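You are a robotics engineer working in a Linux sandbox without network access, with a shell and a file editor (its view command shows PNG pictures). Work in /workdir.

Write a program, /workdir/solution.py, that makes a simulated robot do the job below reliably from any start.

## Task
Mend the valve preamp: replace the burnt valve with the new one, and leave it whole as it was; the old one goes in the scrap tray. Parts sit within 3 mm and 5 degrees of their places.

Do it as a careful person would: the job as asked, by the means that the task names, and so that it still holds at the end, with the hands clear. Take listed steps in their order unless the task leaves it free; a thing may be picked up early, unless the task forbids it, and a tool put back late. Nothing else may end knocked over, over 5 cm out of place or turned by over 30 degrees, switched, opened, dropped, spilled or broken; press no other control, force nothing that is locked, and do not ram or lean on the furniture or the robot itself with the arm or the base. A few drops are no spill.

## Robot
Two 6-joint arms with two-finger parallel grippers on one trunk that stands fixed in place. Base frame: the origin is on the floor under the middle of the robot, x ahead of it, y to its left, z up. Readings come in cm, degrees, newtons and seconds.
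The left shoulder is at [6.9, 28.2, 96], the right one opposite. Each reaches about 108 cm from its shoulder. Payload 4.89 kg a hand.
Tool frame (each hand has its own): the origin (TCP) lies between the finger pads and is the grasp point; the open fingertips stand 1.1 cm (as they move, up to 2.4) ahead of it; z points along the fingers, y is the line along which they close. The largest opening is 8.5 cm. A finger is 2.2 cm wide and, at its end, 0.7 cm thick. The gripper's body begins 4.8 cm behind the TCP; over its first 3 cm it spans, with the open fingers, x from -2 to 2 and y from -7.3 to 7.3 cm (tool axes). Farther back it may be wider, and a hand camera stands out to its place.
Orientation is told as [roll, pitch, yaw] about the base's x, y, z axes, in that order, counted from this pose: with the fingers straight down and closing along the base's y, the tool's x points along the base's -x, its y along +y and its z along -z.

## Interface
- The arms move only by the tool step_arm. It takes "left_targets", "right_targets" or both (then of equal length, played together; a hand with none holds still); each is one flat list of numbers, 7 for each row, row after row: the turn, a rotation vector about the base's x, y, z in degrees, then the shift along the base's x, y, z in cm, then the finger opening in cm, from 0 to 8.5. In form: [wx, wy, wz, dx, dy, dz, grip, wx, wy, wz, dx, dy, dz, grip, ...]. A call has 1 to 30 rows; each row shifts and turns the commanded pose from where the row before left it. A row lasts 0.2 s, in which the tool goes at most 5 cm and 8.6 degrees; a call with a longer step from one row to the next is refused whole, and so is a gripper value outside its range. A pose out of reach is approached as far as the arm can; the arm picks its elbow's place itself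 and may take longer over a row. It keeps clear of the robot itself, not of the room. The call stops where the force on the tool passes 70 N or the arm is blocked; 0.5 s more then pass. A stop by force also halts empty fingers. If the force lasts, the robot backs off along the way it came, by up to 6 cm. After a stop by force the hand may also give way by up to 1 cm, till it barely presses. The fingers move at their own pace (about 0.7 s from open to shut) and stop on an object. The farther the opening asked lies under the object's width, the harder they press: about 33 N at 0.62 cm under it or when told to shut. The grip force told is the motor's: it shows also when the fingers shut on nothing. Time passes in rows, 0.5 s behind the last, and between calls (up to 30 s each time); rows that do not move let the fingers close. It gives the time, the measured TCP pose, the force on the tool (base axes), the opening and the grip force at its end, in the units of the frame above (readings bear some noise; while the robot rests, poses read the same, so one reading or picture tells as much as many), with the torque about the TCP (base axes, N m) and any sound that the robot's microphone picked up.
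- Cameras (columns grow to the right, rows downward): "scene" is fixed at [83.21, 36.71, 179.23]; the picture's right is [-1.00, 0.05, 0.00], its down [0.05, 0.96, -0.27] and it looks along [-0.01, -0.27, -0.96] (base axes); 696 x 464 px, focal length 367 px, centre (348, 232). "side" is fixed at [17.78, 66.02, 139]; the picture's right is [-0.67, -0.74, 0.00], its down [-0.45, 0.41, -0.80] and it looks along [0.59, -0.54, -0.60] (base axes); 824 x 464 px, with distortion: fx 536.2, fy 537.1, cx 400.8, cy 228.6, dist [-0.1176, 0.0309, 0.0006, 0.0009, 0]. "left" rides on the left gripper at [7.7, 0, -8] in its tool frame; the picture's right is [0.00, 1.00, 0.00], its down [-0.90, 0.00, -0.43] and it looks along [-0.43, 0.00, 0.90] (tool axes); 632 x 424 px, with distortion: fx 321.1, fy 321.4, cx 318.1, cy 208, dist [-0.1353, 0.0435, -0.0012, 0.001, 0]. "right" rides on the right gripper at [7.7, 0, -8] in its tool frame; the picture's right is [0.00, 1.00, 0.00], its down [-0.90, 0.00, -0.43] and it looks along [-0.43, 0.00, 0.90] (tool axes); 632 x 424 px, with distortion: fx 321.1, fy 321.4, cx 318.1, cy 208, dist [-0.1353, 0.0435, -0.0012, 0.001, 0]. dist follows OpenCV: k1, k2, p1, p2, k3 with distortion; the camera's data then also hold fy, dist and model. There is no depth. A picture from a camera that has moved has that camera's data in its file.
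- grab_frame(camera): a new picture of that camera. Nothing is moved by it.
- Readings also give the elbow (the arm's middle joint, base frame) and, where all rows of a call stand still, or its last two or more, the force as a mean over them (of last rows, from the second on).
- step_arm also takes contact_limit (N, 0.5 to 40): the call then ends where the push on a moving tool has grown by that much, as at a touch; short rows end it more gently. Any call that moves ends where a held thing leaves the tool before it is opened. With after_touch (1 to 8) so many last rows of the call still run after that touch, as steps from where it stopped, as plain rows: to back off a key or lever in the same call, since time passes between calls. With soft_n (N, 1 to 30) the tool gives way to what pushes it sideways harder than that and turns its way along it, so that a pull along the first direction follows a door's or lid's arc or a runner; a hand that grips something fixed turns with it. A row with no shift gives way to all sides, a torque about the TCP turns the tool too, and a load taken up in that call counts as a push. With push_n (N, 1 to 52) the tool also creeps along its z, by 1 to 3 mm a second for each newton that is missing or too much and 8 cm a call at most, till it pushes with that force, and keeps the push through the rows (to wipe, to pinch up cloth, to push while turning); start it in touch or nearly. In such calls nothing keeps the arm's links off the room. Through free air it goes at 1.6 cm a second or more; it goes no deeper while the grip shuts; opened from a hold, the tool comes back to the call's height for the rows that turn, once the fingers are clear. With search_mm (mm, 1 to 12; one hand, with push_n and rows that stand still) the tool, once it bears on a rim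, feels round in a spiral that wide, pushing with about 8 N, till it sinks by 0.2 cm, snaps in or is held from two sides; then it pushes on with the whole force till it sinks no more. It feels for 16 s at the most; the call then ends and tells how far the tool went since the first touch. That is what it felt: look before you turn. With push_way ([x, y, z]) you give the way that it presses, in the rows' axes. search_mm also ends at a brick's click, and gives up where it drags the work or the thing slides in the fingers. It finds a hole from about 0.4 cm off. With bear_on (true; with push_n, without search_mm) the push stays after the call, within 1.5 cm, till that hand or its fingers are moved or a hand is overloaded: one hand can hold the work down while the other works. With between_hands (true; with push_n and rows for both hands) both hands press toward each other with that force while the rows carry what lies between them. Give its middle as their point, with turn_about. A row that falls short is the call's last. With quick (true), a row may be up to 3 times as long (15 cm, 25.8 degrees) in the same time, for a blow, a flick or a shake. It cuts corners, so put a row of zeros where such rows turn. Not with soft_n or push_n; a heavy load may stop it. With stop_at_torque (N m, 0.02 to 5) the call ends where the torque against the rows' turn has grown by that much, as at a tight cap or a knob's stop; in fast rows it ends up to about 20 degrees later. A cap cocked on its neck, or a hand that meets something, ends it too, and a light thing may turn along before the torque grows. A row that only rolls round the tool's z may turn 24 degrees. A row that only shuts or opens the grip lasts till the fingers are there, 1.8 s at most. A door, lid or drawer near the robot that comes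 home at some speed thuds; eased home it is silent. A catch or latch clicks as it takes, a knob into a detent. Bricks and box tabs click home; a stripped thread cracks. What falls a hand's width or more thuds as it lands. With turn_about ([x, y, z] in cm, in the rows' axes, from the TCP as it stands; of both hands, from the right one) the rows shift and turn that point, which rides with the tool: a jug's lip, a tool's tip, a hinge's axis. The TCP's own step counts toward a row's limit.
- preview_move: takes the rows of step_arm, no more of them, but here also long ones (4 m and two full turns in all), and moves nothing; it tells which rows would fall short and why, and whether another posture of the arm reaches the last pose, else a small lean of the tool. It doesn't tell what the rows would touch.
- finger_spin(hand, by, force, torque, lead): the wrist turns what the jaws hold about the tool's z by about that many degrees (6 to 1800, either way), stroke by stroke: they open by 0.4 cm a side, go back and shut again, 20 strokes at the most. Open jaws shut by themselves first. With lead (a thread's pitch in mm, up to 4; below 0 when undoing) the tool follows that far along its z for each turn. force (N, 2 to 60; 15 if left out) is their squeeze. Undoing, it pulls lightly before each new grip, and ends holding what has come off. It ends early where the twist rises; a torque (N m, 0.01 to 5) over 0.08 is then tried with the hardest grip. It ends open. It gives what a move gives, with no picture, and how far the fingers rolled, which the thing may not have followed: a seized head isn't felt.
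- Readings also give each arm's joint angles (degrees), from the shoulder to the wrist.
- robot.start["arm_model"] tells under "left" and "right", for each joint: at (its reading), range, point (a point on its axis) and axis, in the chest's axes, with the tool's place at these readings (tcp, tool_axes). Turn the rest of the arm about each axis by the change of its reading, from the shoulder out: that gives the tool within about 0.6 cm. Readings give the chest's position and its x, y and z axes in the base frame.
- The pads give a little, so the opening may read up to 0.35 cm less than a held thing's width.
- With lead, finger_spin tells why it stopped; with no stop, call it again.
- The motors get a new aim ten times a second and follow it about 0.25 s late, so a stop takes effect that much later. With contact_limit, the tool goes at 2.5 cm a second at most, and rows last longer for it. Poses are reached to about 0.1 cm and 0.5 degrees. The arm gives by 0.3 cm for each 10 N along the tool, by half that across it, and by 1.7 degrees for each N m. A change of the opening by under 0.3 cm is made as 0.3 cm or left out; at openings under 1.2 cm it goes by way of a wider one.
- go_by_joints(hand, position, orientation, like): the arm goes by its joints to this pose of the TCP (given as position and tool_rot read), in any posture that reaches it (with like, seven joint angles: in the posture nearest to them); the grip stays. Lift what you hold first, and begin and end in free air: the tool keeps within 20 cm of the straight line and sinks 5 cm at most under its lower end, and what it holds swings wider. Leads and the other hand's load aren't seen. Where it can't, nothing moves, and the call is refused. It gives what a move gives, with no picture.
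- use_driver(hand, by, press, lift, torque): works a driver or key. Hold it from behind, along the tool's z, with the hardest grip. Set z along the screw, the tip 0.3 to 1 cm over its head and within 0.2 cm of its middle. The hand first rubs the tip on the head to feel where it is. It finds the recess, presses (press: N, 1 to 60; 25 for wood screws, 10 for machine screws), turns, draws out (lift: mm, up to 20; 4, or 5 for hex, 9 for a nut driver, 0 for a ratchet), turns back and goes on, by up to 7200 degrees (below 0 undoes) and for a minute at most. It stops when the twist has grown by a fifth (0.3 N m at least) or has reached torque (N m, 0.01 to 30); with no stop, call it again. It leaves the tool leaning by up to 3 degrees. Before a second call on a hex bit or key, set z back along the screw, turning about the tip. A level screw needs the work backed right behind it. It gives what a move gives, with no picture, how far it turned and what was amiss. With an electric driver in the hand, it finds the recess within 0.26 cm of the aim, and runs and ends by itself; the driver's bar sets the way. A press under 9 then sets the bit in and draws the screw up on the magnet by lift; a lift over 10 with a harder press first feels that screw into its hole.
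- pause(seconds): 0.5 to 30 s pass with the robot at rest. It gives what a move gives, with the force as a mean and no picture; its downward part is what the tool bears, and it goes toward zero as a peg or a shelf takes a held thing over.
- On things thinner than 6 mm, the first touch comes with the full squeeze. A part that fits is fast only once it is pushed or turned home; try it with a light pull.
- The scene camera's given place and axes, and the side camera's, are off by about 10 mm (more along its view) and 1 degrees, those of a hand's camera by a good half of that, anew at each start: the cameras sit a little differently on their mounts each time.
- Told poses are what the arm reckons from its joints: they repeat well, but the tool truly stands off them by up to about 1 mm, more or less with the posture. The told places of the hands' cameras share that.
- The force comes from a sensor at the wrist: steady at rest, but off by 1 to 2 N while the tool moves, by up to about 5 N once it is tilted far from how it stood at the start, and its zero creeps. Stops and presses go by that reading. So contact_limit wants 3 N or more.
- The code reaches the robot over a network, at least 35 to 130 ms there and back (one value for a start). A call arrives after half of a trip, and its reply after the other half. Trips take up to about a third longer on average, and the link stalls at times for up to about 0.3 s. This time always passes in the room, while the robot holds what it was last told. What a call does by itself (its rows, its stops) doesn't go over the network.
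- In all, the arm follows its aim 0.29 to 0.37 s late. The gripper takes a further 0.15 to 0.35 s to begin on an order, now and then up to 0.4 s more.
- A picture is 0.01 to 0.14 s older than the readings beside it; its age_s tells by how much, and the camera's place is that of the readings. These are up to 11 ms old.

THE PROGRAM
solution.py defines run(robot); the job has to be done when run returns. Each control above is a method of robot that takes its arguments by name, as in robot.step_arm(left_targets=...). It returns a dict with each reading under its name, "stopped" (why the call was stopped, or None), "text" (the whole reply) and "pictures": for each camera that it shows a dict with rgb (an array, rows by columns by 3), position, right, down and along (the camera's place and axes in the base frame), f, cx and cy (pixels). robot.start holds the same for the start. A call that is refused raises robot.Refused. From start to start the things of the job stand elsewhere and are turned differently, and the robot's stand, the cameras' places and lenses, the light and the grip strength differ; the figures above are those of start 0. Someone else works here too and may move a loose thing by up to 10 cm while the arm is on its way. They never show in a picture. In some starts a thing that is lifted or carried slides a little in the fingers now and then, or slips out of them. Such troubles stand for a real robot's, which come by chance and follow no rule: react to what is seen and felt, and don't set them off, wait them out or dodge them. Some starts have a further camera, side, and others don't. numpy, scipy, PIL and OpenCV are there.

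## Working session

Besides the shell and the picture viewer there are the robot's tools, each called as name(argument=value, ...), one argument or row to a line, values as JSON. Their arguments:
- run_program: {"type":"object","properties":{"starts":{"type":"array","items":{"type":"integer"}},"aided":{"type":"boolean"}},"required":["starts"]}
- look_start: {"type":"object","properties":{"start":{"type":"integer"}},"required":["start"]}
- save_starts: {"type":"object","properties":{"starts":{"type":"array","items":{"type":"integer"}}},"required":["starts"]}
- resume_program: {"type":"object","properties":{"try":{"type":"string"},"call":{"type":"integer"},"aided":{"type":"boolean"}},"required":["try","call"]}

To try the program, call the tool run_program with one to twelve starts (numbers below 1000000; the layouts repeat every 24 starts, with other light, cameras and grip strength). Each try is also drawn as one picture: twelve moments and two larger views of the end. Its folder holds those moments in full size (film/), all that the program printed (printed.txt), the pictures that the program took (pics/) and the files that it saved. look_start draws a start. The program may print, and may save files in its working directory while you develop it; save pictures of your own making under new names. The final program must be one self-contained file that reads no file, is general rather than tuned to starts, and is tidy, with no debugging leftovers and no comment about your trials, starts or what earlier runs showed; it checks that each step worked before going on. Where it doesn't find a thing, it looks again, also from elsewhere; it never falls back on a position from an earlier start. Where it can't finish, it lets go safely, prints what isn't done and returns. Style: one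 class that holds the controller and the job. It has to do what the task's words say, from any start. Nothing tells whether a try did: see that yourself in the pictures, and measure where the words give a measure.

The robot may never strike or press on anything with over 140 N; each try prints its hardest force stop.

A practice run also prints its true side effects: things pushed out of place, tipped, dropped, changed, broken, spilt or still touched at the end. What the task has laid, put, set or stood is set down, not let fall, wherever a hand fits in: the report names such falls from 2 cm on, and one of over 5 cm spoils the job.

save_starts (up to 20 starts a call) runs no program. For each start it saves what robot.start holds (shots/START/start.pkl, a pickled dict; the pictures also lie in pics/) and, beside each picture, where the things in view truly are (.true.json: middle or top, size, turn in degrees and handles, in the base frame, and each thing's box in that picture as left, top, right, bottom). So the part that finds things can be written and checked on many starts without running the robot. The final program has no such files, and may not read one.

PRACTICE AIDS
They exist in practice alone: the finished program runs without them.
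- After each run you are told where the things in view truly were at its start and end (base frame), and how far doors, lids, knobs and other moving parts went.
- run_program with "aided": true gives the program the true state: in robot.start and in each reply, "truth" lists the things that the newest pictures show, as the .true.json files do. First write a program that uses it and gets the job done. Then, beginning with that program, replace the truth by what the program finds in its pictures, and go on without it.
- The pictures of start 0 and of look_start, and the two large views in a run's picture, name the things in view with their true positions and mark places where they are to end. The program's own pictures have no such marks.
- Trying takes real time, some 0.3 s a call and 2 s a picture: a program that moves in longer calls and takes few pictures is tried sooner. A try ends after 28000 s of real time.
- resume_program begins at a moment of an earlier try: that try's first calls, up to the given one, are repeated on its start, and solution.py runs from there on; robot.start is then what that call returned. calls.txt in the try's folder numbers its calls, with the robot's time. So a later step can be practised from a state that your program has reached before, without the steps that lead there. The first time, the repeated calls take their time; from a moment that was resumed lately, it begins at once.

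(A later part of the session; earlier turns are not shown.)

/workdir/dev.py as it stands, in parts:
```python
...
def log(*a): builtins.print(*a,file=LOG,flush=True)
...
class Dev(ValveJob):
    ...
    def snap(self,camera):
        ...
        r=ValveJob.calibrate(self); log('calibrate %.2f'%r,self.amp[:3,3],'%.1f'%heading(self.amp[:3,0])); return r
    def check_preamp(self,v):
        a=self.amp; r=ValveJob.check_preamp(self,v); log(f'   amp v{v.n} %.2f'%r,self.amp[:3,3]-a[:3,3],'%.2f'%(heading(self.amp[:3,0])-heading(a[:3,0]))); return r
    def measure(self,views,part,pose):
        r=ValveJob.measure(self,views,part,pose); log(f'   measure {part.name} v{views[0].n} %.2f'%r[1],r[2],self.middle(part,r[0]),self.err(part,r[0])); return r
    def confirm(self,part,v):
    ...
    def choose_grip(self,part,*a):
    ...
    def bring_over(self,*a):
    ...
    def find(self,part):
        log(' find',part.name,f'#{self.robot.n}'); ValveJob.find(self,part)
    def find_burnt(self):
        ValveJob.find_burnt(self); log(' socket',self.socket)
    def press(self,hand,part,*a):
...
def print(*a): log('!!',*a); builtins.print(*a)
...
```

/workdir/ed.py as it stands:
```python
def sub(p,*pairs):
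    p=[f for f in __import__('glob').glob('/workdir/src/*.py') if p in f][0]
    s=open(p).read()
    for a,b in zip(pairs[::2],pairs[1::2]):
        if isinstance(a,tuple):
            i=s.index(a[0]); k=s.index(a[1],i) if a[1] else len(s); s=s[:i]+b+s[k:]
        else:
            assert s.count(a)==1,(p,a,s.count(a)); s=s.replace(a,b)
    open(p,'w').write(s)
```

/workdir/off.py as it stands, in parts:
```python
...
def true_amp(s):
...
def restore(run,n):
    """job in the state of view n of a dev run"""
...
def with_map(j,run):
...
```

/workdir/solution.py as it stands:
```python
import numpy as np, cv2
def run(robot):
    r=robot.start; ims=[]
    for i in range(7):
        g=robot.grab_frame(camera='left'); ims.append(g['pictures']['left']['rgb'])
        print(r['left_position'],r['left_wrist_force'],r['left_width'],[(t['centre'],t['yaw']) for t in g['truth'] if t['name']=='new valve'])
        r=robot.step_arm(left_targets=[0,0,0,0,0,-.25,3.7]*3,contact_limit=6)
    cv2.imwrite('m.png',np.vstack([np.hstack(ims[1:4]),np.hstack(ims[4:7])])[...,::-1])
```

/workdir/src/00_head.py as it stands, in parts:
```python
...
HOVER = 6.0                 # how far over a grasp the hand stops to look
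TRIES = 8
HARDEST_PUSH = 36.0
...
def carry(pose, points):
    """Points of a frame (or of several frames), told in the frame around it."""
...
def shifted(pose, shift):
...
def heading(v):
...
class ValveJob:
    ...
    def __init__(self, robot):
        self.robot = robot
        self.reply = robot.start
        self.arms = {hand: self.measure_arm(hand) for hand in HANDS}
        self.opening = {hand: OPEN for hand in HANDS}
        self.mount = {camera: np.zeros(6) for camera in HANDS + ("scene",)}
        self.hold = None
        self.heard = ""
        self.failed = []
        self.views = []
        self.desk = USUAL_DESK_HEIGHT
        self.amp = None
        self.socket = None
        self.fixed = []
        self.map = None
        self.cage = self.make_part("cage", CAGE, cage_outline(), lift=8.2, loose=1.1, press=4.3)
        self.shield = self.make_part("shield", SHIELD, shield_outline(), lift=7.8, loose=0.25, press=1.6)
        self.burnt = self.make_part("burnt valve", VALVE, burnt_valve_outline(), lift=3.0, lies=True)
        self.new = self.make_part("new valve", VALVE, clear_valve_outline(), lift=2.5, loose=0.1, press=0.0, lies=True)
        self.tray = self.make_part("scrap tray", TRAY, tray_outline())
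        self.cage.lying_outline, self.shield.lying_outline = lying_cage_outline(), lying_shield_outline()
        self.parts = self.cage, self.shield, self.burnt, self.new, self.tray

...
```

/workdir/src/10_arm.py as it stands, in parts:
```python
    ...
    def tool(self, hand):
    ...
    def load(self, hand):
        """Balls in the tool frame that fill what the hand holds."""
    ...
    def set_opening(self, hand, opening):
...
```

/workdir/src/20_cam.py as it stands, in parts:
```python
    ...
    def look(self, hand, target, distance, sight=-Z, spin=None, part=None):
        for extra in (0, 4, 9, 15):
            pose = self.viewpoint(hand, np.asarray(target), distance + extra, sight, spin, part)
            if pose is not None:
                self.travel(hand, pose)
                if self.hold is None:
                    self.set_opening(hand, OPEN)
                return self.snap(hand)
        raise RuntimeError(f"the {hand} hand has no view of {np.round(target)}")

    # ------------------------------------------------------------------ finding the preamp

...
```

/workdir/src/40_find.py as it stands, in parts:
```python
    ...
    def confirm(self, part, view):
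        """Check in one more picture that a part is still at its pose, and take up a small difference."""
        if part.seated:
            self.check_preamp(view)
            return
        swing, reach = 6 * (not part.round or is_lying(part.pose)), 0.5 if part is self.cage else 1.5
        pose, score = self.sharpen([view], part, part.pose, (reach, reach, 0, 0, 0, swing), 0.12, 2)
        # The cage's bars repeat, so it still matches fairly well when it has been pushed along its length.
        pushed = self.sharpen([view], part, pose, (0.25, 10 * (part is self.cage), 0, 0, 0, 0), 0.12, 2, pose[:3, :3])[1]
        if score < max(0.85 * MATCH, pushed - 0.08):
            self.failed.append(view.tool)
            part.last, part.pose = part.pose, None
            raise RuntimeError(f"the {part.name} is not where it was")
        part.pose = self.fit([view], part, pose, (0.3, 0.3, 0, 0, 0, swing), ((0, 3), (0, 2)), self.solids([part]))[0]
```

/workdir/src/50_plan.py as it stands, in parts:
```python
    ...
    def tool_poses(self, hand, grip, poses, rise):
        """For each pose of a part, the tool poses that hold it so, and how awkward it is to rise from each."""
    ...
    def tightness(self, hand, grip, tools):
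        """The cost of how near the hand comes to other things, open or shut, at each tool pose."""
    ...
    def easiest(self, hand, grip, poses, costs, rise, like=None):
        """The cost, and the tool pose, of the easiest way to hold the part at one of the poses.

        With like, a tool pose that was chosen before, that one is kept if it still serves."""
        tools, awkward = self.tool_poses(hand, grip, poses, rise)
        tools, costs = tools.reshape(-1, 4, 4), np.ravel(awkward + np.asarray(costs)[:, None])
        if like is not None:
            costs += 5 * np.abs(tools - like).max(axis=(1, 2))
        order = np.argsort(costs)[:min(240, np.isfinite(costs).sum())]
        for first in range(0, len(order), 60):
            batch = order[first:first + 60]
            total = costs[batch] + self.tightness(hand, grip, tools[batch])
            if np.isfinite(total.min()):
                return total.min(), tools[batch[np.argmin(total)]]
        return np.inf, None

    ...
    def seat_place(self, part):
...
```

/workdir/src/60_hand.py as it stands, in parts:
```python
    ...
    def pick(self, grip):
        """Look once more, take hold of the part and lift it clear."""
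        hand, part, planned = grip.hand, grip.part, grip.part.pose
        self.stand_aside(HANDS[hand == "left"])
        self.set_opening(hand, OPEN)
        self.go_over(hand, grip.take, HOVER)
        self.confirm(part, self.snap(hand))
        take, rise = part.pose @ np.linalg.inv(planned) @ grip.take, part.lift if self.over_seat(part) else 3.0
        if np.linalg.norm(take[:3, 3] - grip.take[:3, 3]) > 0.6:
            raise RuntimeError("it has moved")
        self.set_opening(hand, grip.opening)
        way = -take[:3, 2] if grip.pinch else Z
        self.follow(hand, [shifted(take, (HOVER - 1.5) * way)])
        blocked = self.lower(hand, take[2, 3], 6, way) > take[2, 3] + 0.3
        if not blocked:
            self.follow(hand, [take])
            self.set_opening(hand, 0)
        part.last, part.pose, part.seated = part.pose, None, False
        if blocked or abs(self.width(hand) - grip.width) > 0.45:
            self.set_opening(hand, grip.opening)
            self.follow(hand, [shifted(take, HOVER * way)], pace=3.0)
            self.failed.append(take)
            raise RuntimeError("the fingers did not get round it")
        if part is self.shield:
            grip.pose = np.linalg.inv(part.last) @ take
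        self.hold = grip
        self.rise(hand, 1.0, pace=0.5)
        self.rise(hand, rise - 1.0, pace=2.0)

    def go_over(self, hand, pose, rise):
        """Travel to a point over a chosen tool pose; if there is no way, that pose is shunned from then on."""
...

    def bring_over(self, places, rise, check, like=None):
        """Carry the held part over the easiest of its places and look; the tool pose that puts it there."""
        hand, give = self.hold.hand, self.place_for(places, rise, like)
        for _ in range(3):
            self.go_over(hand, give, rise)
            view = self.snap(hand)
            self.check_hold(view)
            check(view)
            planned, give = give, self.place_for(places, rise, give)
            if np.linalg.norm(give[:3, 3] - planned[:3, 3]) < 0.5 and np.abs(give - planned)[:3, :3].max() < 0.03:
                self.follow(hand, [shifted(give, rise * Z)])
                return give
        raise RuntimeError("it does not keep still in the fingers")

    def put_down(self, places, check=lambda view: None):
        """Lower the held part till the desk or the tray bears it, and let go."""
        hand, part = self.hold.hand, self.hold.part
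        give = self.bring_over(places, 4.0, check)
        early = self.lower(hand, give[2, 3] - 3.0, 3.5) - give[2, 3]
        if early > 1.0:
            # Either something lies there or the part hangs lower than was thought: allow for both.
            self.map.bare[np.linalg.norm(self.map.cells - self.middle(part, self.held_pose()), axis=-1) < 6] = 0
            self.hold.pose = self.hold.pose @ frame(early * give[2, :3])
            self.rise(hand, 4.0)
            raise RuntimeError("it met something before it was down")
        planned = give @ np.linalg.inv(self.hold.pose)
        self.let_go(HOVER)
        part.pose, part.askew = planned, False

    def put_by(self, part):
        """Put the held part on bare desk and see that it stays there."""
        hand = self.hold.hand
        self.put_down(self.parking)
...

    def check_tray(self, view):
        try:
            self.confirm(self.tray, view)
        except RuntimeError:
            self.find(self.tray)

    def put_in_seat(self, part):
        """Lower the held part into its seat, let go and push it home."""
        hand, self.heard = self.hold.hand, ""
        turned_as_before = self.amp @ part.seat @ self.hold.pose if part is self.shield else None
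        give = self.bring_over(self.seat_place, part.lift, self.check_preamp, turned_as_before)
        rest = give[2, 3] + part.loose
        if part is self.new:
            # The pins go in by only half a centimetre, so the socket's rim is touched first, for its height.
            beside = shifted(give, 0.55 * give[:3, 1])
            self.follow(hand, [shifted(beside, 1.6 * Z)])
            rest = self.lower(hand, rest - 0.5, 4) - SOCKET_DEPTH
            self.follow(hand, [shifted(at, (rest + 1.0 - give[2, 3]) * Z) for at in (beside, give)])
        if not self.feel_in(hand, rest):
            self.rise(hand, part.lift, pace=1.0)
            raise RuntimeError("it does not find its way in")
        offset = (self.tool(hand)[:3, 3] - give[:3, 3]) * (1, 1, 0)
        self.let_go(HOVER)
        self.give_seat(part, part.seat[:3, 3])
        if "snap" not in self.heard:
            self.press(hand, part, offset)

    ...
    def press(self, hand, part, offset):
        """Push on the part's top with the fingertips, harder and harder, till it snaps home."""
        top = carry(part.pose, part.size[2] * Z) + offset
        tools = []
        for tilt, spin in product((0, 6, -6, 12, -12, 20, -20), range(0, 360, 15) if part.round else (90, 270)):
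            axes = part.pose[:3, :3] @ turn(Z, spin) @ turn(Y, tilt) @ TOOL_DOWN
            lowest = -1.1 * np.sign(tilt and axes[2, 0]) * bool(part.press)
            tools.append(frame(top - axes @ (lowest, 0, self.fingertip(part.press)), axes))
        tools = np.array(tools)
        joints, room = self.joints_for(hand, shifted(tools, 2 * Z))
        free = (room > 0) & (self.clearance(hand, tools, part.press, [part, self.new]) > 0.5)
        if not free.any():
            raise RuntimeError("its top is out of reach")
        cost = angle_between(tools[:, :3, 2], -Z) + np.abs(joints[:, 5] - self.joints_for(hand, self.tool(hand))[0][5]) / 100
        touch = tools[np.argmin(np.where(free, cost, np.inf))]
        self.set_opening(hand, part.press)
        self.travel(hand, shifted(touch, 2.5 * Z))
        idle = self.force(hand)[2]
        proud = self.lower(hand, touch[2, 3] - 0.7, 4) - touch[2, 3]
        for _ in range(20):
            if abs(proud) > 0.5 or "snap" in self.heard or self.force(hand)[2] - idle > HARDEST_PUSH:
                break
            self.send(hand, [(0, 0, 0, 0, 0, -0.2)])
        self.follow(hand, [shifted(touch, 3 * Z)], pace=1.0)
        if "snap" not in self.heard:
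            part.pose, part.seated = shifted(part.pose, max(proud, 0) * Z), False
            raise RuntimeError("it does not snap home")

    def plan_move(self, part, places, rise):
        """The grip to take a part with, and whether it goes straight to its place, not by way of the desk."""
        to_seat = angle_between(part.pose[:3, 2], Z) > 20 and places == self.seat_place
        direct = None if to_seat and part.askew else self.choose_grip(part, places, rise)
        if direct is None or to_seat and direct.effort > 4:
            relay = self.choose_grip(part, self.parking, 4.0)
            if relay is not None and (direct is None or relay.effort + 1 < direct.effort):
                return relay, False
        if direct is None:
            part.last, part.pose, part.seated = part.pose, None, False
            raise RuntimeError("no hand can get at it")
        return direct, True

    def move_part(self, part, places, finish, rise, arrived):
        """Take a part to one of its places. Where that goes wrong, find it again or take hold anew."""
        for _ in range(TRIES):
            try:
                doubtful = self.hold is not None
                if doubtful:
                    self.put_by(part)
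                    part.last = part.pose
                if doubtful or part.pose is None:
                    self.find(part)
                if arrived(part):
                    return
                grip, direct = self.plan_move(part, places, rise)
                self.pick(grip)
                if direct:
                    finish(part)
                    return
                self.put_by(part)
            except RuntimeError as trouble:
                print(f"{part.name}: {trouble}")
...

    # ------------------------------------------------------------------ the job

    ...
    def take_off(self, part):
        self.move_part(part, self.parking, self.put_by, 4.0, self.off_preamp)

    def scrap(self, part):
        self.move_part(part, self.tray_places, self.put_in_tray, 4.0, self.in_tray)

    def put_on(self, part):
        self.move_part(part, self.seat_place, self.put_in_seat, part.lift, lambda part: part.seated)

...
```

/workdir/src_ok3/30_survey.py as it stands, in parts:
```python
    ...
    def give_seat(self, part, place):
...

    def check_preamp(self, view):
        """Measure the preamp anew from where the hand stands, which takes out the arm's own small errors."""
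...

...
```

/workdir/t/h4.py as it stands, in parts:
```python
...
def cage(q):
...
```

resume_program(
  try="023_start87",
  call=139,
  aided=true,
)

```text
start 87: the program ran to its end; ended at 340 s after 14 calls; force stops 0; side effects: valve new is still touched; picture: runs/024_start87/film.png
truly, at the start (base frame, cm): clear valve middle [82.0, 13.8, 79.0], turned -90.0 degrees; clear valve middle [82.0, 9.0, 79.0], turned -90.0 degrees; new valve middle [74.6, 11.2, 72.0], turned 34.0 degrees; valve shield middle [82.0, 13.8, 79.1], turned -90.0 degrees; valve shield middle [82.0, 9.0, 79.1], turned -90.0 degrees; valve shield middle [82.0, 4.2, 79.1], turned -90.0 degrees; valve cage middle [82.0, 9.0, 79.7], turned -90.0 degrees; burnt valve middle [82.0, 4.2, 79.0], turned -90.0 degrees; scrap tray top [77.0, -12.5, 71.4], turned -90.0 degrees; scrap tray middle [77.0, -12.5, 72.3], turned -90.0 degrees; leaflet middle [81.7, 42.0, 80.4], turned -70.0 degrees; valve holder middle [88.5, -10.5, 71.7], turned -90.0 degrees; felt cleaning block middle [101.0, -20.0, 72.6], turned -78.0 degrees; valve preamp middle [85.0, 9.0, 75.9], turned -90.0 degrees
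truly, at the end (base frame, cm): clear valve middle [82.0, 13.8, 79.0], turned -90.0 degrees; clear valve middle [82.0, 9.0, 79.0], turned -90.0 degrees; new valve middle [71.3, 15.0, 72.2], turned -120.0 degrees; valve shield middle [82.0, 13.8, 79.1], turned -90.0 degrees; valve shield middle [82.0, 9.0, 79.1], turned -90.0 degrees; valve shield middle [73.7, 24.8, 74.3], turned -53.0 degrees; valve cage middle [88.5, -28.3, 74.9], turned 165.0 degrees; burnt valve middle [77.0, -12.5, 72.4], turned -15.0 degrees; scrap tray top [77.0, -12.5, 71.4], turned -90.0 degrees; valve preamp middle [85.0, 9.0, 75.9], turned -90.0 degrees; scrap tray middle [77.0, -12.5, 72.3], turned -90.0 degrees; valve holder middle [88.5, -10.5, 71.7], turned -90.0 degrees; plain spare plug middle [101.2, 20.1, 71.4], turned -87.0 degrees; plain spare plug middle [102.9, 5.8, 71.4], turned -82.0 degrees; banded spare plug middle [105.4, 12.9, 71.4], turned -78.0 degrees; leaflet middle [81.7, 42.0, 80.4], turned -70.0 degrees
truly, parts that move: test button slides from 0 (shut) to 2 (open) mm: -0 at the start, -0 to -0 on the way, -0 at the end; ctrl key slides from 0 (shut) to 2 (open) mm: -0 at the start, -0 to -0 on the way, -0 at the end; fn key slides from 0 (shut) to 2 (open) mm: -0 at the start, -0 to -0 on the way, -0 at the end; low c piano key turns from 0 (shut) to 4 (open) degrees: -0 at the start, -0 to -0 on the way, -0 at the end
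[73.97, 10.56, 78.37] [0.3, -1.1, 1.4] 3.74 [([71.5, 14.5, 72.1], -124.0)]
[73.99, 10.58, 77.65] [0.5, -1.4, 2.1] 3.74 [([71.1, 14.8, 72.1], -125.0)]
[73.98, 10.57, 76.87] [0.4, -1.7, 1.5] 3.74 [([71.1, 14.8, 72.1], -125.0)]
[73.98, 10.57, 76.11] [0.4, -1.0, 1.7] 3.74 [([71.1, 14.8, 72.1], -125.0)]
[73.98, 10.58, 75.41] [1.0, -1.3, 1.7] 3.74 [([71.1, 14.8, 72.1], -125.0)]
[73.97, 10.58, 74.63] [0.9, -0.9, 1.8] 3.74 [([71.4, 15.1, 72.1], -125.0)]
[73.98, 10.55, 74.31] [0.8, -1.6, 3.3] 3.74 [([71.4, 15.1, 72.1], -122.0)]
```

```bash
cd /workdir && cat src/*.py dev.py > solution.py; cat > t/k6.py <<'E'
from off import *
import re,collections
# errors of the amp pose (at the middle socket) after calibrate and after each check
rows=collections.defaultdict(list)
for d in sorted(glob.glob('runs/02[1-3]_start*')):
    s=int(d.split('start')[1]); T=true_amp(s%24); L=open(d+'/log.txt').read().splitlines()
    ns=[(int(m[1]),float(m[2])) for l in L if (m:=re.match(r'   amp v(\d+) (\S+)',l))]
    first=True; seen=set()
    for n,share in ns:
        j,v=restore(d[5:],n); tag=j.hold.part.name if j.hold else 'empty'+str(int(j.cage.seated))
        if tag in seen: continue
        seen.add(tag)
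        e=lambda:(*(carry(j.amp,SOCKETS[1])-carry(T,SOCKETS[1]))[:2],heading(j.amp[:3,0])-heading(T[:3,0]))
        if first: rows['calib'].append(e()); first=False
        j.check_preamp(v); rows[tag].append(e())
for k,r in rows.items():
    r=np.array(r); print(k,len(r),'mean',r.mean(0),'sd',r.std(0),'max',abs(r).max(0))
E
./py t/k6.py
```

```text
calib 30 mean [ 0.05 -0.01 -0.04] sd [0.07 0.06 0.1 ] max [0.18 0.14 0.24]
empty1 30 mean [ 0.02 -0.02  0.06] sd [0.07 0.08 0.19] max [0.12 0.17 0.39]
empty0 30 mean [ 0.01 -0.02 -0.01] sd [0.08 0.07 0.15] max [0.21 0.2  0.35]
new valve 30 mean [0.09 0.02 0.  ] sd [0.11 0.12 0.25] max [0.28 0.26 0.76]
shield 30 mean [ 0.05 -0.07 -0.11] sd [0.1  0.1  0.16] max [0.21 0.22 0.45]
cage 29 mean [ 0.02 -0.03 -0.06] sd [0.11 0.12 0.49] max [0.23 0.24 1.32]
```

```bash
cd /workdir && cat > t/k7.py <<'E'
from off import *
import re,collections
rows=collections.defaultdict(list)
for d in sorted(glob.glob('runs/02[0-3]_start*')):
    try: L=open(d+'/log.txt').read().splitlines()
    except: continue
    s=int(d.split('start')[1]); T=true_amp(s%24)
    am=[i for i,l in enumerate(L) if l.startswith('   amp v')]
    if not am: continue
    calib=restore(d[5:],int(re.match(r'   amp v(\d+)',L[am[0]])[1]))[0].amp; seen=set()
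    for i in am:
        if not L[i+1].startswith('   give'): continue
        n=int(re.match(r'   amp v(\d+)',L[i])[1]); j,v=restore(d[5:],n)
        if not j.hold or j.hold.part.name in seen: continue
        p=j.hold.part; seen.add(p.name); j.check_preamp(v)
        give=np.array(re.search(r'\[(.*?)\]',L[i+1])[1].split(),float); k=i+2
        while k<len(L) and L[k].startswith('      #'): k+=1
        if not L[k].startswith('   press'): continue
        fin=np.array(eval(re.search(r'(\[.*?\])',L[k-1])[1])); 
        ok=any('snap' in l and '!!' not in l for l in L[k:k+22]) and not any('!!' in l and 'snap' in l for l in L[k:k+5])
        rows[p.name].append((*(fin-give),*(carry(j.amp,p.seat[:3,3])-carry(calib,p.seat[:3,3]))[:2],*(carry(j.amp,p.seat[:3,3])-carry(T,p.seat[:3,3]))[:2],sum('[0, 0, -1]' in l for l in L[i:k]),ok))
for k,r in rows.items():
    r=np.array(r,float); d,c,t=r[:,:2].ravel(),r[:,3:5].ravel(),r[:,5:7].ravel()
    print(k,len(r),'searched',(r[:,7]>0).sum(),'disp sd',d.std(),'slope vs corr',np.polyfit(c,d,1)[0],np.corrcoef(c,d)[0,1],'vs true err',np.polyfit(t,d,1)[0],np.corrcoef(t,d)[0,1])
r=np.array(rows['cage'],float); print([(round(a,2),int(b)) for a,b in sorted(r[:,[2,8]].tolist())])
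E
./py t/k7.py
```

```text
new valve 40 searched 22 disp sd 0.12584160430874924 slope vs corr -0.8558774249110196 -0.6603255289807055 vs true err -0.7694014493508254 -0.7256203651657991
shield 41 searched 31 disp sd 0.11462454552426772 slope vs corr -0.5204584187724448 -0.3241533901112287 vs true err -0.4300074505505684 -0.4226996682543211
cage 37 searched 0 disp sd 0.046341106739583755 slope vs corr -0.16280977244528963 -0.3077932602307811 vs true err -0.13742872055391925 -0.33193341095785384
[(0.15, 1), (0.24, 1), (0.28, 1), (0.46, 1), (0.47, 1), (0.48, 1), (0.48, 1), (0.49, 1), (0.49, 1), (0.49, 1), (0.5, 1), (0.52, 1), (0.52, 1), (0.53, 1), (0.53, 1), (0.54, 1), (0.54, 1), (0.54, 1), (0.54, 1), (0.55, 1), (0.55, 1), (0.55, 1), (0.56, 1), (0.56, 1), (0.57, 1), (0.58, 1), (0.58, 1), (1.04, 1), (1.06, 0), (1.09, 1), (1.14, 1), (1.15, 1), (1.15, 1), (1.17, 0), (1.2, 0), (1.2, 1), (1.21, 1)]
```

```bash
cd /workdir && cat > t/k8.py <<'E'
from off import *
for run in ('023_start73','023_start86'):
    ns=[n for n in range(50) if glob.glob(f'runs/{run}/v{n:02d}.pkl') and (pickle.load(open(f'runs/{run}/v{n:02d}.pkl','rb'))['state']['hold'] or [0])[0]=='shield']
    for n in ns:
        j,v=restore(run,n); with_map(j,run); g=j.hold; g.opening=4.5; p=j.shield
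        print(run,n,heading((v.tool@np.linalg.inv(g.pose))[:3,0]),heading(-v.tool[:3,0]))
    tools,c=j.tool_poses(g.hand,g,j.seat_place(p)[0],p.lift); t=j.tightness(g.hand,g,tools[0])
    like=j.amp@p.seat@g.pose
    print('like',heading(-like[:3,0]),[(round(heading(-T[:3,0])),round(a,2),round(b,2)) for T,a,b in zip(tools[0],c[0].tolist(),t.tolist()) if a+b<4 and abs(heading(-T[:3,0]))<60])
E
./py t/k8.py; grep -h "amp v" runs/02[123]*/log.txt | awk '{print $3}' | sort -n | head -12 | tr '\n' ' '
```

```text
023_start73 23 0.2180860980753846 30.235961250872617
023_start73 34 7.365309571461519 37.39935770344415
023_start73 35 15.06627346350542 45.09748348603687
like 30.008815264840788 [(30, 0.07, 1.88), (37, 0.09, 1.5), (45, 0.18, 1.5), (52, 0.33, 1.5), (60, 0.54, 1.5), (22, 0.05, 2.98)]
023_start86 24 22.456730676116074 -15.103048428742104
023_start86 36 0.5012674185491495 -36.99880242225734
023_start86 37 7.335546385720619 -30.16444638946811
like -37.522992024902436 [(-37, 0.05, 1.5), (-30, 0.03, 1.5), (-22, 0.01, 3.03), (22, 0.1, 3.47), (30, 0.12, 1.5), (38, 0.14, 1.5), (45, 0.16, 1.5), (52, 0.17, 1.5), (-60, 0.11, 1.5), (-52, 0.09, 1.5), (-45, 0.07, 1.5)]
0.00 0.00 0.00 0.20 0.32 0.38 0.41 0.42 0.45 0.45 0.45 0.46 
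```

```bash
cd /workdir && grep -B1 "amp v" runs/02[0123]*/log.txt | grep -v "^--" | paste - - | grep -v "hold " | sed -E 's/.*(runs[^:]*):.*amp (v[0-9]+) ([0-9.]+).*/\3 \1 \2/' | sort -n | head -8
```

```text
0.38 runs/021_start3/log.txt v25
0.46 runs/020_start70/log.txt v25
0.46 runs/021_start58/log.txt v25
0.47 runs/020_start64/log.txt v25
0.47 runs/023_start73/log.txt v18
0.49 runs/020_start59/log.txt v18
0.49 runs/022_start73/log.txt v18
0.50 runs/020_start55/log.txt v25
```

```bash
cd /workdir && cat > t/e3.py <<'E'
from ed import sub
sub('30_survey',('    def check_preamp(self, view):','    def find_burnt'),'','''            self.check_preamp(view)
''','')
sub('40_find','''        if part.seated:
            self.check_preamp(view)
            return
''','')
sub('00_head','lift=8.2, loose=1.1','lift=8.2, loose=0.3')
sub('50_plan','costs += 5 * np.abs(tools - like)','costs += 10 * np.abs(tools - like)')
sub('60_hand',
'''        """Look once more, take hold of the part and lift it clear."""''','''        """Look once more at a part that is loose, take hold of it and lift it clear."""''',
'''        self.set_opening(hand, OPEN)
        self.go_over(hand, grip.take, HOVER)
        self.confirm(part, self.snap(hand))
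''','''        self.set_opening(hand, OPEN)
        self.go_over(hand, grip.take, HOVER)
        if not part.seated:
            self.confirm(part, self.snap(hand))
''',
'''    def bring_over(self, places, rise, check, like=None):''','''    def bring_over(self, places, rise, like=None):''',
'''            check(view)
            planned''','''            if places == self.tray_places:
                self.check_tray(view)
            planned''',
'''    def put_down(self, places, check=lambda view: None):
        """Lower the held part till the desk or the tray bears it, and let go."""''','''    def put_down(self, places):
        """Lower the held part till the desk or the tray bears it, let go, and see that it stays there."""''',
'''self.bring_over(places, 4.0, check)''','''self.bring_over(places, 4.0)''',
('''        part.pose, part.askew = planned, False
''','''    def check_tray'''),'''        part.pose, part.askew = planned, False
        self.set_opening(hand, OPEN)
        self.confirm(part, self.snap(hand))

''',
'''    def put_in_seat(self, part):
        """Lower the held part into its seat, let go and push it home."""
        hand, self.heard = self.hold.hand, ""
''','''    def put_in_seat(self):
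        """Lower the held part into its seat, let go and push it home."""
        hand, part, self.heard = self.hold.hand, self.hold.part, ""
''',
'''part.lift, self.check_preamp, turned_as_before)''','''part.lift, turned_as_before)''',
'''            part.pose, part.seated = shifted(part.pose, max(proud, 0) * Z), False
''','''            # The socket keeps a valve or a shield in line, but the cage may stand anywhere on its clips.
            part.last, part.seated = shifted(part.pose, max(proud, 0) * Z), False
            part.pose = part.last if part.round else None
''',
('''    def move_part(''','''    # ------------------------------------------------------------------ the job'''),
'''    def move_part(self, part, places, arrived):
        """Take a part to one of its places. Where that goes wrong, find it again or take hold anew."""
        for _ in range(TRIES):
            try:
                if self.hold is not None:
                    self.put_down(self.parking)
                    part.last, part.pose = part.pose, None
                if part.pose is None:
                    self.find(part)
                if arrived(part):
                    return
                grip, direct = self.plan_move(part, places)
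                self.pick(grip)
                if direct and places == self.seat_place:
                    self.put_in_seat()
                else:
                    self.put_down(places if direct else self.parking)
                if arrived(part):
                    return
            except RuntimeError as trouble:
                print(f"{part.name}: {trouble}")
        raise RuntimeError(f"the {part.name} could not be moved to its place")

''',
'''    def plan_move(self, part, places, rise):
        """The grip to take a part with, and whether it goes straight to its place, not by way of the desk."""
''','''    def plan_move(self, part, places):
        """The grip to take a part with, and whether it goes straight to its place, not by way of the desk."""
        rise = part.lift if places == self.seat_place else PUT_HOVER
''',
'self.choose_grip(part, self.parking, 4.0)','self.choose_grip(part, self.parking, PUT_HOVER)',
'self.bring_over(places, 4.0)','self.bring_over(places, PUT_HOVER)',
'            self.rise(hand, 4.0)\n','            self.rise(hand, PUT_HOVER)\n',
'self.parking, self.put_by, 4.0, self.off_preamp','self.parking, self.off_preamp',
'self.tray_places, self.put_in_tray, 4.0, self.in_tray','self.tray_places, self.in_tray',
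'self.seat_place, self.put_in_seat, part.lift, lambda','self.seat_place, lambda')
sub('00_head','''TRIES = 8''','''PUT_HOVER = 4.0             # the same over a place on the desk or in the tray
TRIES = 8''')
s=open('dev.py').read()
i=s.index('    def check_preamp'); k=s.index('    def measure'); open('dev.py','w').write(s[:i]+s[k:])
E
python3 t/e3.py; grep -n "put_by\|put_in_tray\|check_preamp" src/*.py; cat src/*.py dev.py > solution.py; python3 -m pyflakes solution.py 2>&1 | head -5
```

```text
python3.13: No module named pyflakes
```

```bash
cd /workdir && cat > t/e4.py <<'E'
from ed import sub
sub('60_hand','''        self.give_seat(part, part.seat[:3, 3])
        if "snap" not in self.heard:
            self.press(hand, part, offset)
''','''        part.pose = self.amp @ part.seat
        if "snap" not in self.heard:
            self.press(hand, part, offset)
        part.seated = True
''','''            part.last, part.seated = shifted(part.pose, max(proud, 0) * Z), False
''','''            part.last = shifted(part.pose, max(proud, 0) * Z)
''')
E
python3 t/e4.py; cat src/*.py dev.py > solution.py; cat > sm2.py <<'E'
# compact verdicts from logs: python3 sm2.py NNN
import sys,glob,re
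for a in sys.argv[1:]:
  for d in sorted(glob.glob(f'runs/{a}*'),key=lambda d:(d[:9],int(d.split('start')[1]))):
    try: L=open(d+'/log.txt').read().splitlines()
    except: print(d,'no log'); continue
    s=int(d.split('start')[1]); print(f'{d[5:]} L{s%24}',L[-1][4:30],'searches',sum('[0, 0, -1]' in l for l in L),'slid',sum('SLID' in l for l in L),[l[3:60] for l in L if l.startswith('!!') and 'mended' not in l or 'Error' in l])
E
```

```text
(no output)
```

run_program(
  starts=[63,84,88,89,90,91,92,93,94,95],
  aided=true,
)

```text
start 63: the program ran to its end; ended at 558 s after 257 calls; force stops 0; side effects: none; picture: runs/025_start63/film.png
truly, at the start (base frame, cm): clear valve middle [82.0, 13.8, 79.0], turned -90.0 degrees; clear valve middle [82.0, 9.0, 79.0], turned -90.0 degrees; new valve middle [74.6, 11.2, 72.0], turned 34.0 degrees; valve shield middle [82.0, 13.8, 79.1], turned -90.0 degrees; valve shield middle [82.0, 9.0, 79.1], turned -90.0 degrees; valve shield middle [82.0, 4.2, 79.1], turned -90.0 degrees; valve cage middle [82.0, 9.0, 79.7], turned -90.0 degrees; burnt valve middle [82.0, 4.2, 79.0], turned -90.0 degrees; scrap tray top [77.0, -12.5, 71.4], turned -90.0 degrees; leaflet middle [81.7, 42.0, 80.4], turned -70.0 degrees; scrap tray middle [77.0, -12.5, 72.3], turned -90.0 degrees
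truly, at the end (base frame, cm): clear valve middle [82.0, 13.8, 79.0], turned -90.0 degrees; clear valve middle [82.0, 9.0, 79.0], turned -90.0 degrees; new valve middle [82.0, 4.2, 79.0], turned -123.0 degrees; valve shield middle [82.0, 13.8, 79.1], turned -90.0 degrees; valve shield middle [82.0, 9.0, 79.1], turned -90.0 degrees; valve shield middle [82.0, 4.2, 79.1], turned -90.0 degrees; valve cage middle [82.0, 9.0, 79.7], turned -90.0 degrees; burnt valve middle [77.1, -12.6, 72.4], turned -15.0 degrees; scrap tray top [77.0, -12.5, 71.4], turned -90.0 degrees; leaflet middle [81.7, 42.0, 80.4], turned -70.0 degrees
truly, parts that move: test button slides from 0 (shut) to 2 (open) mm: -0 at the start, -0 to -0 on the way, -0 at the end; ctrl key slides from 0 (shut) to 2 (open) mm: -0 at the start, -0 to -0 on the way, -0 at the end; fn key slides from 0 (shut) to 2 (open) mm: -0 at the start, -0 to -0 on the way, -0 at the end; low c piano key turns from 0 (shut) to 4 (open) degrees: -0 at the start, -0 to -0 on the way, -0 at the end
new valve: the fingers did not get round it
The preamp is mended.

start 84: the program ran to its end; ended at 527 s after 236 calls; force stops 0; side effects: none; picture: runs/025_start84/film.png
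truly, at the start (base frame, cm): clear valve middle [87.0, 8.8, 79.0], turned -90.0 degrees; clear valve middle [87.0, 4.0, 79.0], turned -90.0 degrees; new valve middle [79.3, 8.5, 72.0], turned -108.0 degrees; valve shield middle [87.0, 8.8, 79.1], turned -90.0 degrees; valve shield middle [87.0, 4.0, 79.1], turned -90.0 degrees; valve shield middle [87.0, -0.8, 79.1], turned -90.0 degrees; valve cage middle [87.0, 4.0, 79.7], turned -90.0 degrees; burnt valve middle [87.0, -0.8, 79.0], turned -90.0 degrees; scrap tray top [82.0, -17.5, 71.4], turned -90.0 degrees; scrap tray middle [82.0, -17.5, 72.3], turned -90.0 degrees; leaflet middle [86.2, 40.7, 80.4], turned -69.0 degrees
truly, at the end (base frame, cm): clear valve middle [87.0, 8.8, 79.0], turned -90.0 degrees; clear valve middle [87.0, 4.0, 79.0], turned -90.0 degrees; new valve middle [87.0, -0.8, 79.0], turned -152.0 degrees; valve shield middle [87.0, 8.8, 79.1], turned -90.0 degrees; valve shield middle [87.0, 4.0, 79.1], turned -90.0 degrees; valve shield middle [87.0, -0.8, 79.1], turned -90.0 degrees; valve cage middle [87.0, 4.0, 79.7], turned -90.0 degrees; burnt valve middle [82.0, -17.5, 72.4], turned -15.0 degrees; scrap tray top [82.0, -17.5, 71.4], turned -90.0 degrees
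truly, parts that move: test button slides from 0 (shut) to 2 (open) mm: -0 at the start, -0 to -0 on the way, -0 at the end; low c piano key turns from 0 (shut) to 4 (open) degrees: -0 at the start, -0 to -0 on the way, -0 at the end; ctrl key slides from 0 (shut) to 2 (open) mm: -0 at the start, -0 to -0 on the way, -0 at the end; fn key slides from 0 (shut) to 2 (open) mm: -0 at the start, -0 to -0 on the way, -0 at the end; low c sharp piano key turns from 0 (shut) to 4 (open) degrees: -0 at the start, -0 to -0 on the way, -0 at the end; shift key slides from 0 (shut) to 2 (open) mm: -0 at the start, -0 to -0 on the way, -0 at the end
The preamp is mended.

start 88: the program ran to its end; ended at 516 s after 251 calls; force stops 0; side effects: none; picture: runs/025_start88/film.png
truly, at the start (base frame, cm): clear valve middle [87.0, 23.8, 79.0], turned -90.0 degrees; clear valve middle [87.0, 19.0, 79.0], turned -90.0 degrees; new valve middle [96.5, 2.2, 72.0], turned -9.0 degrees; valve shield middle [87.0, 23.8, 79.1], turned -90.0 degrees; valve shield middle [87.0, 19.0, 79.1], turned -90.0 degrees; valve shield middle [87.0, 14.2, 79.1], turned -90.0 degrees; valve cage middle [87.0, 19.0, 79.7], turned -90.0 degrees; burnt valve middle [87.0, 14.2, 79.0], turned -90.0 degrees; scrap tray top [82.0, -2.5, 71.4], turned -90.0 degrees; scrap tray middle [82.0, -2.5, 72.3], turned -90.0 degrees
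truly, at the end (base frame, cm): clear valve middle [87.0, 23.8, 79.0], turned -90.0 degrees; clear valve middle [87.0, 19.0, 79.0], turned -90.0 degrees; new valve middle [87.0, 14.2, 79.0], turned -130.0 degrees; valve shield middle [87.0, 23.8, 79.1], turned -90.0 degrees; valve shield middle [87.0, 19.0, 79.1], turned -90.0 degrees; valve shield middle [87.0, 14.2, 79.1], turned -90.0 degrees; valve cage middle [87.0, 19.0, 79.7], turned -90.0 degrees; burnt valve middle [82.0, -2.4, 72.4], turned 15.0 degrees; scrap tray top [82.0, -2.5, 71.4], turned -90.0 degrees
truly, parts that move: test button slides from 0 (shut) to 2 (open) mm: -0 at the start, -0 to -0 on the way, -0 at the end
The preamp is mended.

start 89: the program ran to its end; ended at 505 s after 232 calls; force stops 0; side effects: none; picture: runs/025_start89/film.png
truly, at the start (base frame, cm): clear valve middle [82.0, 13.8, 79.0], turned -90.0 degrees; clear valve middle [82.0, 9.0, 79.0], turned -90.0 degrees; new valve middle [73.6, 8.1, 72.0], turned -96.0 degrees; valve shield middle [82.0, 13.8, 79.1], turned -90.0 degrees; valve shield middle [82.0, 9.0, 79.1], turned -90.0 degrees; valve shield middle [82.0, 4.2, 79.1], turned -90.0 degrees; valve cage middle [82.0, 9.0, 79.7], turned -90.0 degrees; burnt valve middle [82.0, 4.2, 79.0], turned -90.0 degrees; scrap tray top [77.0, -12.5, 71.4], turned -90.0 degrees; leaflet middle [80.8, 44.0, 80.4], turned -70.0 degrees; valve preamp middle [85.0, 9.0, 75.9], turned -90.0 degrees; plain spare plug middle [100.7, 32.3, 71.4], turned -96.0 degrees
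truly, at the end (base frame, cm): clear valve middle [82.0, 13.8, 79.0], turned -90.0 degrees; clear valve middle [82.0, 9.0, 79.0], turned -90.0 degrees; new valve middle [82.0, 4.2, 79.0], turned -157.0 degrees; valve shield middle [82.0, 13.8, 79.1], turned -90.0 degrees; valve shield middle [82.0, 9.0, 79.1], turned -90.0 degrees; valve shield middle [82.0, 4.2, 79.1], turned -89.0 degrees; valve cage middle [82.0, 9.0, 79.7], turned -90.0 degrees; burnt valve middle [77.1, -12.4, 72.4], turned -15.0 degrees; scrap tray top [77.0, -12.5, 71.4], turned -90.0 degrees; leaflet middle [80.8, 44.0, 80.4], turned -70.0 degrees
truly, parts that move: test button slides from 0 (shut) to 2 (open) mm: -0 at the start, -0 to -0 on the way, -0 at the end; ctrl key slides from 0 (shut) to 2 (open) mm: -0 at the start, -0 to -0 on the way, -0 at the end; fn key slides from 0 (shut) to 2 (open) mm: -0 at the start, -0 to -0 on the way, -0 at the end
The preamp is mended.

start 90: the program ran to its end; ended at 487 s after 246 calls; force stops 0; side effects: none; picture: runs/025_start90/film.png
truly, at the start (base frame, cm): clear valve middle [82.0, 23.8, 79.0], turned -90.0 degrees; clear valve middle [82.0, 19.0, 79.0], turned -90.0 degrees; new valve middle [75.3, 6.8, 72.0], turned -138.0 degrees; valve shield middle [82.0, 23.8, 79.1], turned -90.0 degrees; valve shield middle [82.0, 19.0, 79.1], turned -90.0 degrees; valve shield middle [82.0, 14.2, 79.1], turned -90.0 degrees; valve cage middle [82.0, 19.0, 79.7], turned -90.0 degrees; burnt valve middle [82.0, 14.2, 79.0], turned -90.0 degrees; scrap tray top [78.5, -0.9, 71.4], turned 0.0 degrees; leaflet middle [81.8, 51.6, 80.4], turned -68.0 degrees
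truly, at the end (base frame, cm): clear valve middle [82.0, 23.8, 79.0], turned -90.0 degrees; clear valve middle [82.0, 19.0, 79.0], turned -90.0 degrees; new valve middle [82.0, 14.2, 79.0], turned -105.0 degrees; valve shield middle [82.0, 23.8, 79.1], turned -90.0 degrees; valve shield middle [82.0, 19.0, 79.1], turned -90.0 degrees; valve shield middle [82.0, 14.2, 79.1], turned -91.0 degrees; valve cage middle [82.0, 19.0, 79.7], turned -90.0 degrees; burnt valve middle [78.4, -0.7, 72.4], turned 60.0 degrees; scrap tray top [78.5, -0.9, 71.4], turned 0.0 degrees; leaflet middle [81.8, 51.6, 80.4], turned -68.0 degrees
truly, parts that move: test button slides from 0 (shut) to 2 (open) mm: -0 at the start, -0 to -0 on the way, -0 at the end; low c piano key turns from 0 (shut) to 4 (open) degrees: -0 at the start, -0 to -0 on the way, -0 at the end; ctrl key slides from 0 (shut) to 2 (open) mm: -0 at the start, -0 to -0 on the way, -0 at the end
The preamp is mended.

start 91: the program ran to its end; ended at 502 s after 252 calls; force stops 0; side effects: none; picture: runs/025_start91/film.png
truly, at the start (base frame, cm): clear valve middle [87.0, 18.8, 79.0], turned -90.0 degrees; clear valve middle [87.0, 14.0, 79.0], turned -90.0 degrees; new valve middle [96.0, -13.2, 72.0], turned 87.0 degrees; valve shield middle [87.0, 18.8, 79.1], turned -90.0 degrees; valve shield middle [87.0, 14.0, 79.1], turned -90.0 degrees; valve shield middle [87.0, 9.2, 79.1], turned -90.0 degrees; valve cage middle [87.0, 14.0, 79.7], turned -90.0 degrees; burnt valve middle [87.0, 9.2, 79.0], turned -90.0 degrees; scrap tray top [82.0, -7.5, 71.4], turned -90.0 degrees; scrap tray middle [82.0, -7.5, 72.3], turned -90.0 degrees; leaflet middle [86.7, 45.5,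 80.4], turned -70.0 degrees
truly, at the end (base frame, cm): clear valve middle [87.0, 18.8, 79.0], turned -90.0 degrees; clear valve middle [87.0, 14.0, 79.0], turned -90.0 degrees; new valve middle [87.0, 9.2, 79.0], turned -27.0 degrees; valve shield middle [87.0, 18.8, 79.1], turned -90.0 degrees; valve shield middle [87.0, 14.0, 79.1], turned -90.0 degrees; valve shield middle [87.0, 9.2, 79.1], turned -92.0 degrees; valve cage middle [87.0, 14.0, 79.7], turned -90.0 degrees; burnt valve middle [81.9, -7.5, 72.4], turned -149.0 degrees; scrap tray top [82.0, -7.5, 71.4], turned -90.0 degrees
truly, parts that move: test button slides from 0 (shut) to 2 (open) mm: -0 at the start, -0 to -0 on the way, -0 at the end; ctrl key slides from 0 (shut) to 2 (open) mm: -0 at the start, -0 to -0 on the way, -0 at the end
new valve: the fingers did not get round it
The preamp is mended.

start 92: the program ran to its end; ended at 512 s after 246 calls; force stops 0; side effects: none; picture: runs/025_start92/film.png
truly, at the start (base frame, cm): clear valve middle [77.0, 8.8, 79.0], turned -90.0 degrees; clear valve middle [77.0, 4.0, 79.0], turned -90.0 degrees; new valve middle [86.9, -18.5, 72.0], turned -28.0 degrees; valve shield middle [77.0, 8.8, 79.1], turned -90.0 degrees; valve shield middle [77.0, 4.0, 79.1], turned -90.0 degrees; valve shield middle [77.0, -0.8, 79.1], turned -90.0 degrees; valve cage middle [77.0, 4.0, 79.7], turned -90.0 degrees; burnt valve middle [77.0, -0.8, 79.0], turned -90.0 degrees; scrap tray top [72.0, -17.5, 71.4], turned -90.0 degrees; leaflet middle [77.0, 39.5, 80.4], turned -70.0 degrees; scrap tray middle [72.0, -17.5, 72.3], turned -90.0 degrees
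truly, at the end (base frame, cm): clear valve middle [77.0, 8.8, 79.0], turned -90.0 degrees; clear valve middle [77.0, 4.0, 79.0], turned -90.0 degrees; new valve middle [77.0, -0.8, 79.0], turned -107.0 degrees; valve shield middle [77.0, 8.8, 79.1], turned -90.0 degrees; valve shield middle [77.0, 4.0, 79.1], turned -90.0 degrees; valve shield middle [77.0, -0.8, 79.1], turned -90.0 degrees; valve cage middle [77.0, 4.0, 79.7], turned -90.0 degrees; burnt valve middle [72.0, -17.7, 72.4], turned -30.0 degrees; scrap tray top [72.0, -17.5, 71.4], turned -90.0 degrees; leaflet middle [77.0, 39.5, 80.4], turned -70.0 degrees
truly, parts that move: test button slides from 0 (shut) to 2 (open) mm: -0 at the start, -0 to -0 on the way, -0 at the end; ctrl key slides from 0 (shut) to 2 (open) mm: -0 at the start, -0 to -0 on the way, -0 at the end; low c piano key turns from 0 (shut) to 4 (open) degrees: -0 at the start, -0 to -0 on the way, -0 at the end; fn key slides from 0 (shut) to 2 (open) mm: -0 at the start, -0 to -0 on the way, -0 at the end
The preamp is mended.

start 93: the program ran to its end; ended at 661 s after 311 calls; force stops 0; side effects: none; picture: runs/025_start93/film.png
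truly, at the start (base frame, cm): clear valve middle [78.3, 11.9, 79.0], turned -135.0 degrees; clear valve middle [75.0, 8.5, 79.0], turned -135.0 degrees; new valve middle [71.9, -8.6, 72.0], turned -34.0 degrees; valve shield middle [78.3, 11.9, 79.1], turned -135.0 degrees; valve shield middle [75.0, 8.5, 79.1], turned -135.0 degrees; valve shield middle [71.6, 5.1, 79.1], turned -135.0 degrees; valve cage middle [75.0, 8.5, 79.7], turned -135.0 degrees; burnt valve middle [71.6, 5.1, 79.0], turned -135.0 degrees; scrap tray top [57.7, -2.3, 71.4], turned -26.0 degrees; felt cleaning block middle [67.9, -25.5, 72.6], turned -123.0 degrees; valve holder middle [65.8, -9.9, 71.7], turned -135.0 degrees
truly, at the end (base frame, cm): clear valve middle [78.3, 11.9, 79.0], turned -135.0 degrees; clear valve middle [75.0, 8.5, 79.0], turned -135.0 degrees; new valve middle [71.6, 5.1, 79.0], turned 147.0 degrees; valve shield middle [78.3, 11.9, 79.1], turned -135.0 degrees; valve shield middle [75.0, 8.5, 79.1], turned -135.0 degrees; valve shield middle [71.6, 5.1, 79.1], turned -134.0 degrees; valve cage middle [75.0, 8.5, 79.7], turned -135.0 degrees; burnt valve middle [57.6, -3.0, 72.5], turned -101.0 degrees; scrap tray top [57.7, -2.3, 71.4], turned -26.0 degrees; low c sharp piano key middle [47.2, -51.5, 73.9], turned to -0.0 degrees (shut 0.0, open 4.0); caps key middle [60.9, -49.9, 72.1], slid to -0.0 (shut 0.0, open 0.2); shift key middle [58.9, -49.1, 72.0], slid to -0.0 (shut 0.0, open 0.2); letter a key middle [59.3, -52.1, 72.1], slid to -0.0 (shut 0.0, open 0.2); tab key middle [62.7, -50.9, 72.2], slid to -0.0 (shut 0.0, open 0.2); letter q key middle [61.2, -52.9, 72.2], slid to -0.0 (shut 0.0, open 0.2); letter y key middle [57.0, -51.7, 72.0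], slid to -0.0 (shut 0.0, open 0.2)
truly, parts that move: low c sharp piano key turns from 0 (shut) to 4 (open) degrees: -0 at the start, -0 to -0 on the way, -0 at the end; caps key slides from 0 (shut) to 2 (open) mm: -0 at the start, -0 to -0 on the way, -0 at the end; shift key slides from 0 (shut) to 2 (open) mm: -0 at the start, -0 to -0 on the way, -0 at the end; letter a key slides from 0 (shut) to 2 (open) mm: -0 at the start, -0 to -0 on the way, -0 at the end; tab key slides from 0 (shut) to 2 (open) mm: -0 at the start, -0 to -0 on the way, -0 at the end; letter q key slides from 0 (shut) to 2 (open) mm: -0 at the start, -0 to -0 on the way, -0 at the end; letter y key slides from 0 (shut) to 2 (open) mm: -0 at the start, -0 to -0 on the way, -0 at the end; test button slides from 0 (shut) to 2 (open) mm: -0 at the start, -0 to -0 on the way, -0 at the end
The preamp is mended.

start 94: the program ran to its end; ended at 489 s after 246 calls; force stops 0; side effects: none; picture: runs/025_start94/film.png
truly, at the start (base frame, cm): clear valve middle [82.0, 18.8, 79.0], turned -90.0 degrees; clear valve middle [82.0, 14.0, 79.0], turned -90.0 degrees; new valve middle [86.1, -7.7, 72.0], turned 178.0 degrees; valve shield middle [82.0, 18.8, 79.1], turned -90.0 degrees; valve shield middle [82.0, 14.0, 79.1], turned -90.0 degrees; valve shield middle [82.0, 9.2, 79.1], turned -90.0 degrees; valve cage middle [82.0, 14.0, 79.7], turned -90.0 degrees; burnt valve middle [82.0, 9.2, 79.0], turned -90.0 degrees; scrap tray top [77.0, -7.5, 71.4], turned -90.0 degrees; scrap tray middle [77.0, -7.5, 72.3], turned -90.0 degrees
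truly, at the end (base frame, cm): clear valve middle [82.0, 18.8, 79.0], turned -90.0 degrees; clear valve middle [82.0, 14.0, 79.0], turned -90.0 degrees; new valve middle [82.0, 9.2, 79.0], turned -162.0 degrees; valve shield middle [82.0, 18.8, 79.1], turned -90.0 degrees; valve shield middle [82.0, 14.0, 79.1], turned -90.0 degrees; valve shield middle [82.0, 9.2, 79.1], turned -91.0 degrees; valve cage middle [82.0, 14.0, 79.7], turned -90.0 degrees; burnt valve middle [77.0, -7.7, 72.4], turned -15.0 degrees; scrap tray top [77.0, -7.5, 71.4], turned -90.0 degrees; leaflet middle [81.3, 48.6, 80.4], turned -70.0 degrees
truly, parts that move: test button slides from 0 (shut) to 2 (open) mm: -0 at the start, -0 to -0 on the way, -0 at the end; ctrl key slides from 0 (shut) to 2 (open) mm: -0 at the start, -0 to -0 on the way, -0 at the end; shift key slides from 0 (shut) to 2 (open) mm: -0 at the start, -0 to -0 on the way, -0 at the end; low c piano key turns from 0 (shut) to 4 (open) degrees: -0 at the start, -0 to -0 on the way, -0 at the end; fn key slides from 0 (shut) to 2 (open) mm: -0 at the start, -0 to -0 on the way, -0 at the end
The preamp is mended.

start 95: the program ran to its end; ended at 687 s after 315 calls; force stops 0; side effects: none; picture: runs/025_start95/film.png
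truly, at the start (base frame, cm): clear valve middle [82.0, 13.8, 79.0], turned -90.0 degrees; clear valve middle [82.0, 9.0, 79.0], turned -90.0 degrees; new valve middle [97.1, 1.4, 72.0], turned 6.0 degrees; valve shield middle [82.0, 13.8, 79.1], turned -90.0 degrees; valve shield middle [82.0, 9.0, 79.1], turned -90.0 degrees; valve shield middle [82.0, 4.2, 79.1], turned -90.0 degrees; valve cage middle [82.0, 9.0, 79.7], turned -90.0 degrees; burnt valve middle [82.0, 4.2, 79.0], turned -90.0 degrees; scrap tray top [77.0, -12.5, 71.4], turned -90.0 degrees; leaflet middle [83.0, 44.8, 80.4], turned -74.0 degrees; valve preamp middle [85.0, 9.0, 75.9], turned -90.0 degrees; scrap tray middle [77.0, -12.5, 72.3], turned -90.0 degrees
truly, at the end (base frame, cm): clear valve middle [82.0, 13.8, 79.0], turned -90.0 degrees; clear valve middle [82.0, 9.0, 79.0], turned -90.0 degrees; new valve middle [82.0, 4.2, 79.0], turned 119.0 degrees; valve shield middle [82.0, 13.8, 79.1], turned -90.0 degrees; valve shield middle [82.0, 9.0, 79.1], turned -90.0 degrees; valve shield middle [82.0, 4.2, 79.1], turned -93.0 degrees; valve cage middle [82.0, 9.0, 79.7], turned -90.0 degrees; burnt valve middle [77.0, -12.5, 72.4], turned -14.0 degrees; scrap tray top [77.0, -12.5, 71.4], turned -90.0 degrees; leaflet middle [83.0, 44.8, 80.4], turned -74.0 degrees
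truly, parts that move: test button slides from 0 (shut) to 2 (open) mm: -0 at the start, -0 to -0 on the way, -0 at the end; ctrl key slides from 0 (shut) to 2 (open) mm: -0 at the start, -0 to -0 on the way, -0 at the end; fn key slides from 0 (shut) to 2 (open) mm: -0 at the start, -0 to -0 on the way, -0 at the end; low c piano key turns from 0 (shut) to 4 (open) degrees: -0 at the start, -0 to -0 on the way, -0 at the end; low d piano key turns from 0 (shut) to 4 (open) degrees: -0 at the start, -0 to -0 on the way, -0 at the end; shift key slides from 0 (shut) to 2 (open) mm: -0 at the start, -0 to -0 on the way, -0 at the end
new valve: it has moved
new valve: the new valve is not where it was
new valve: it slipped out of the fingers
The preamp is mended.
```

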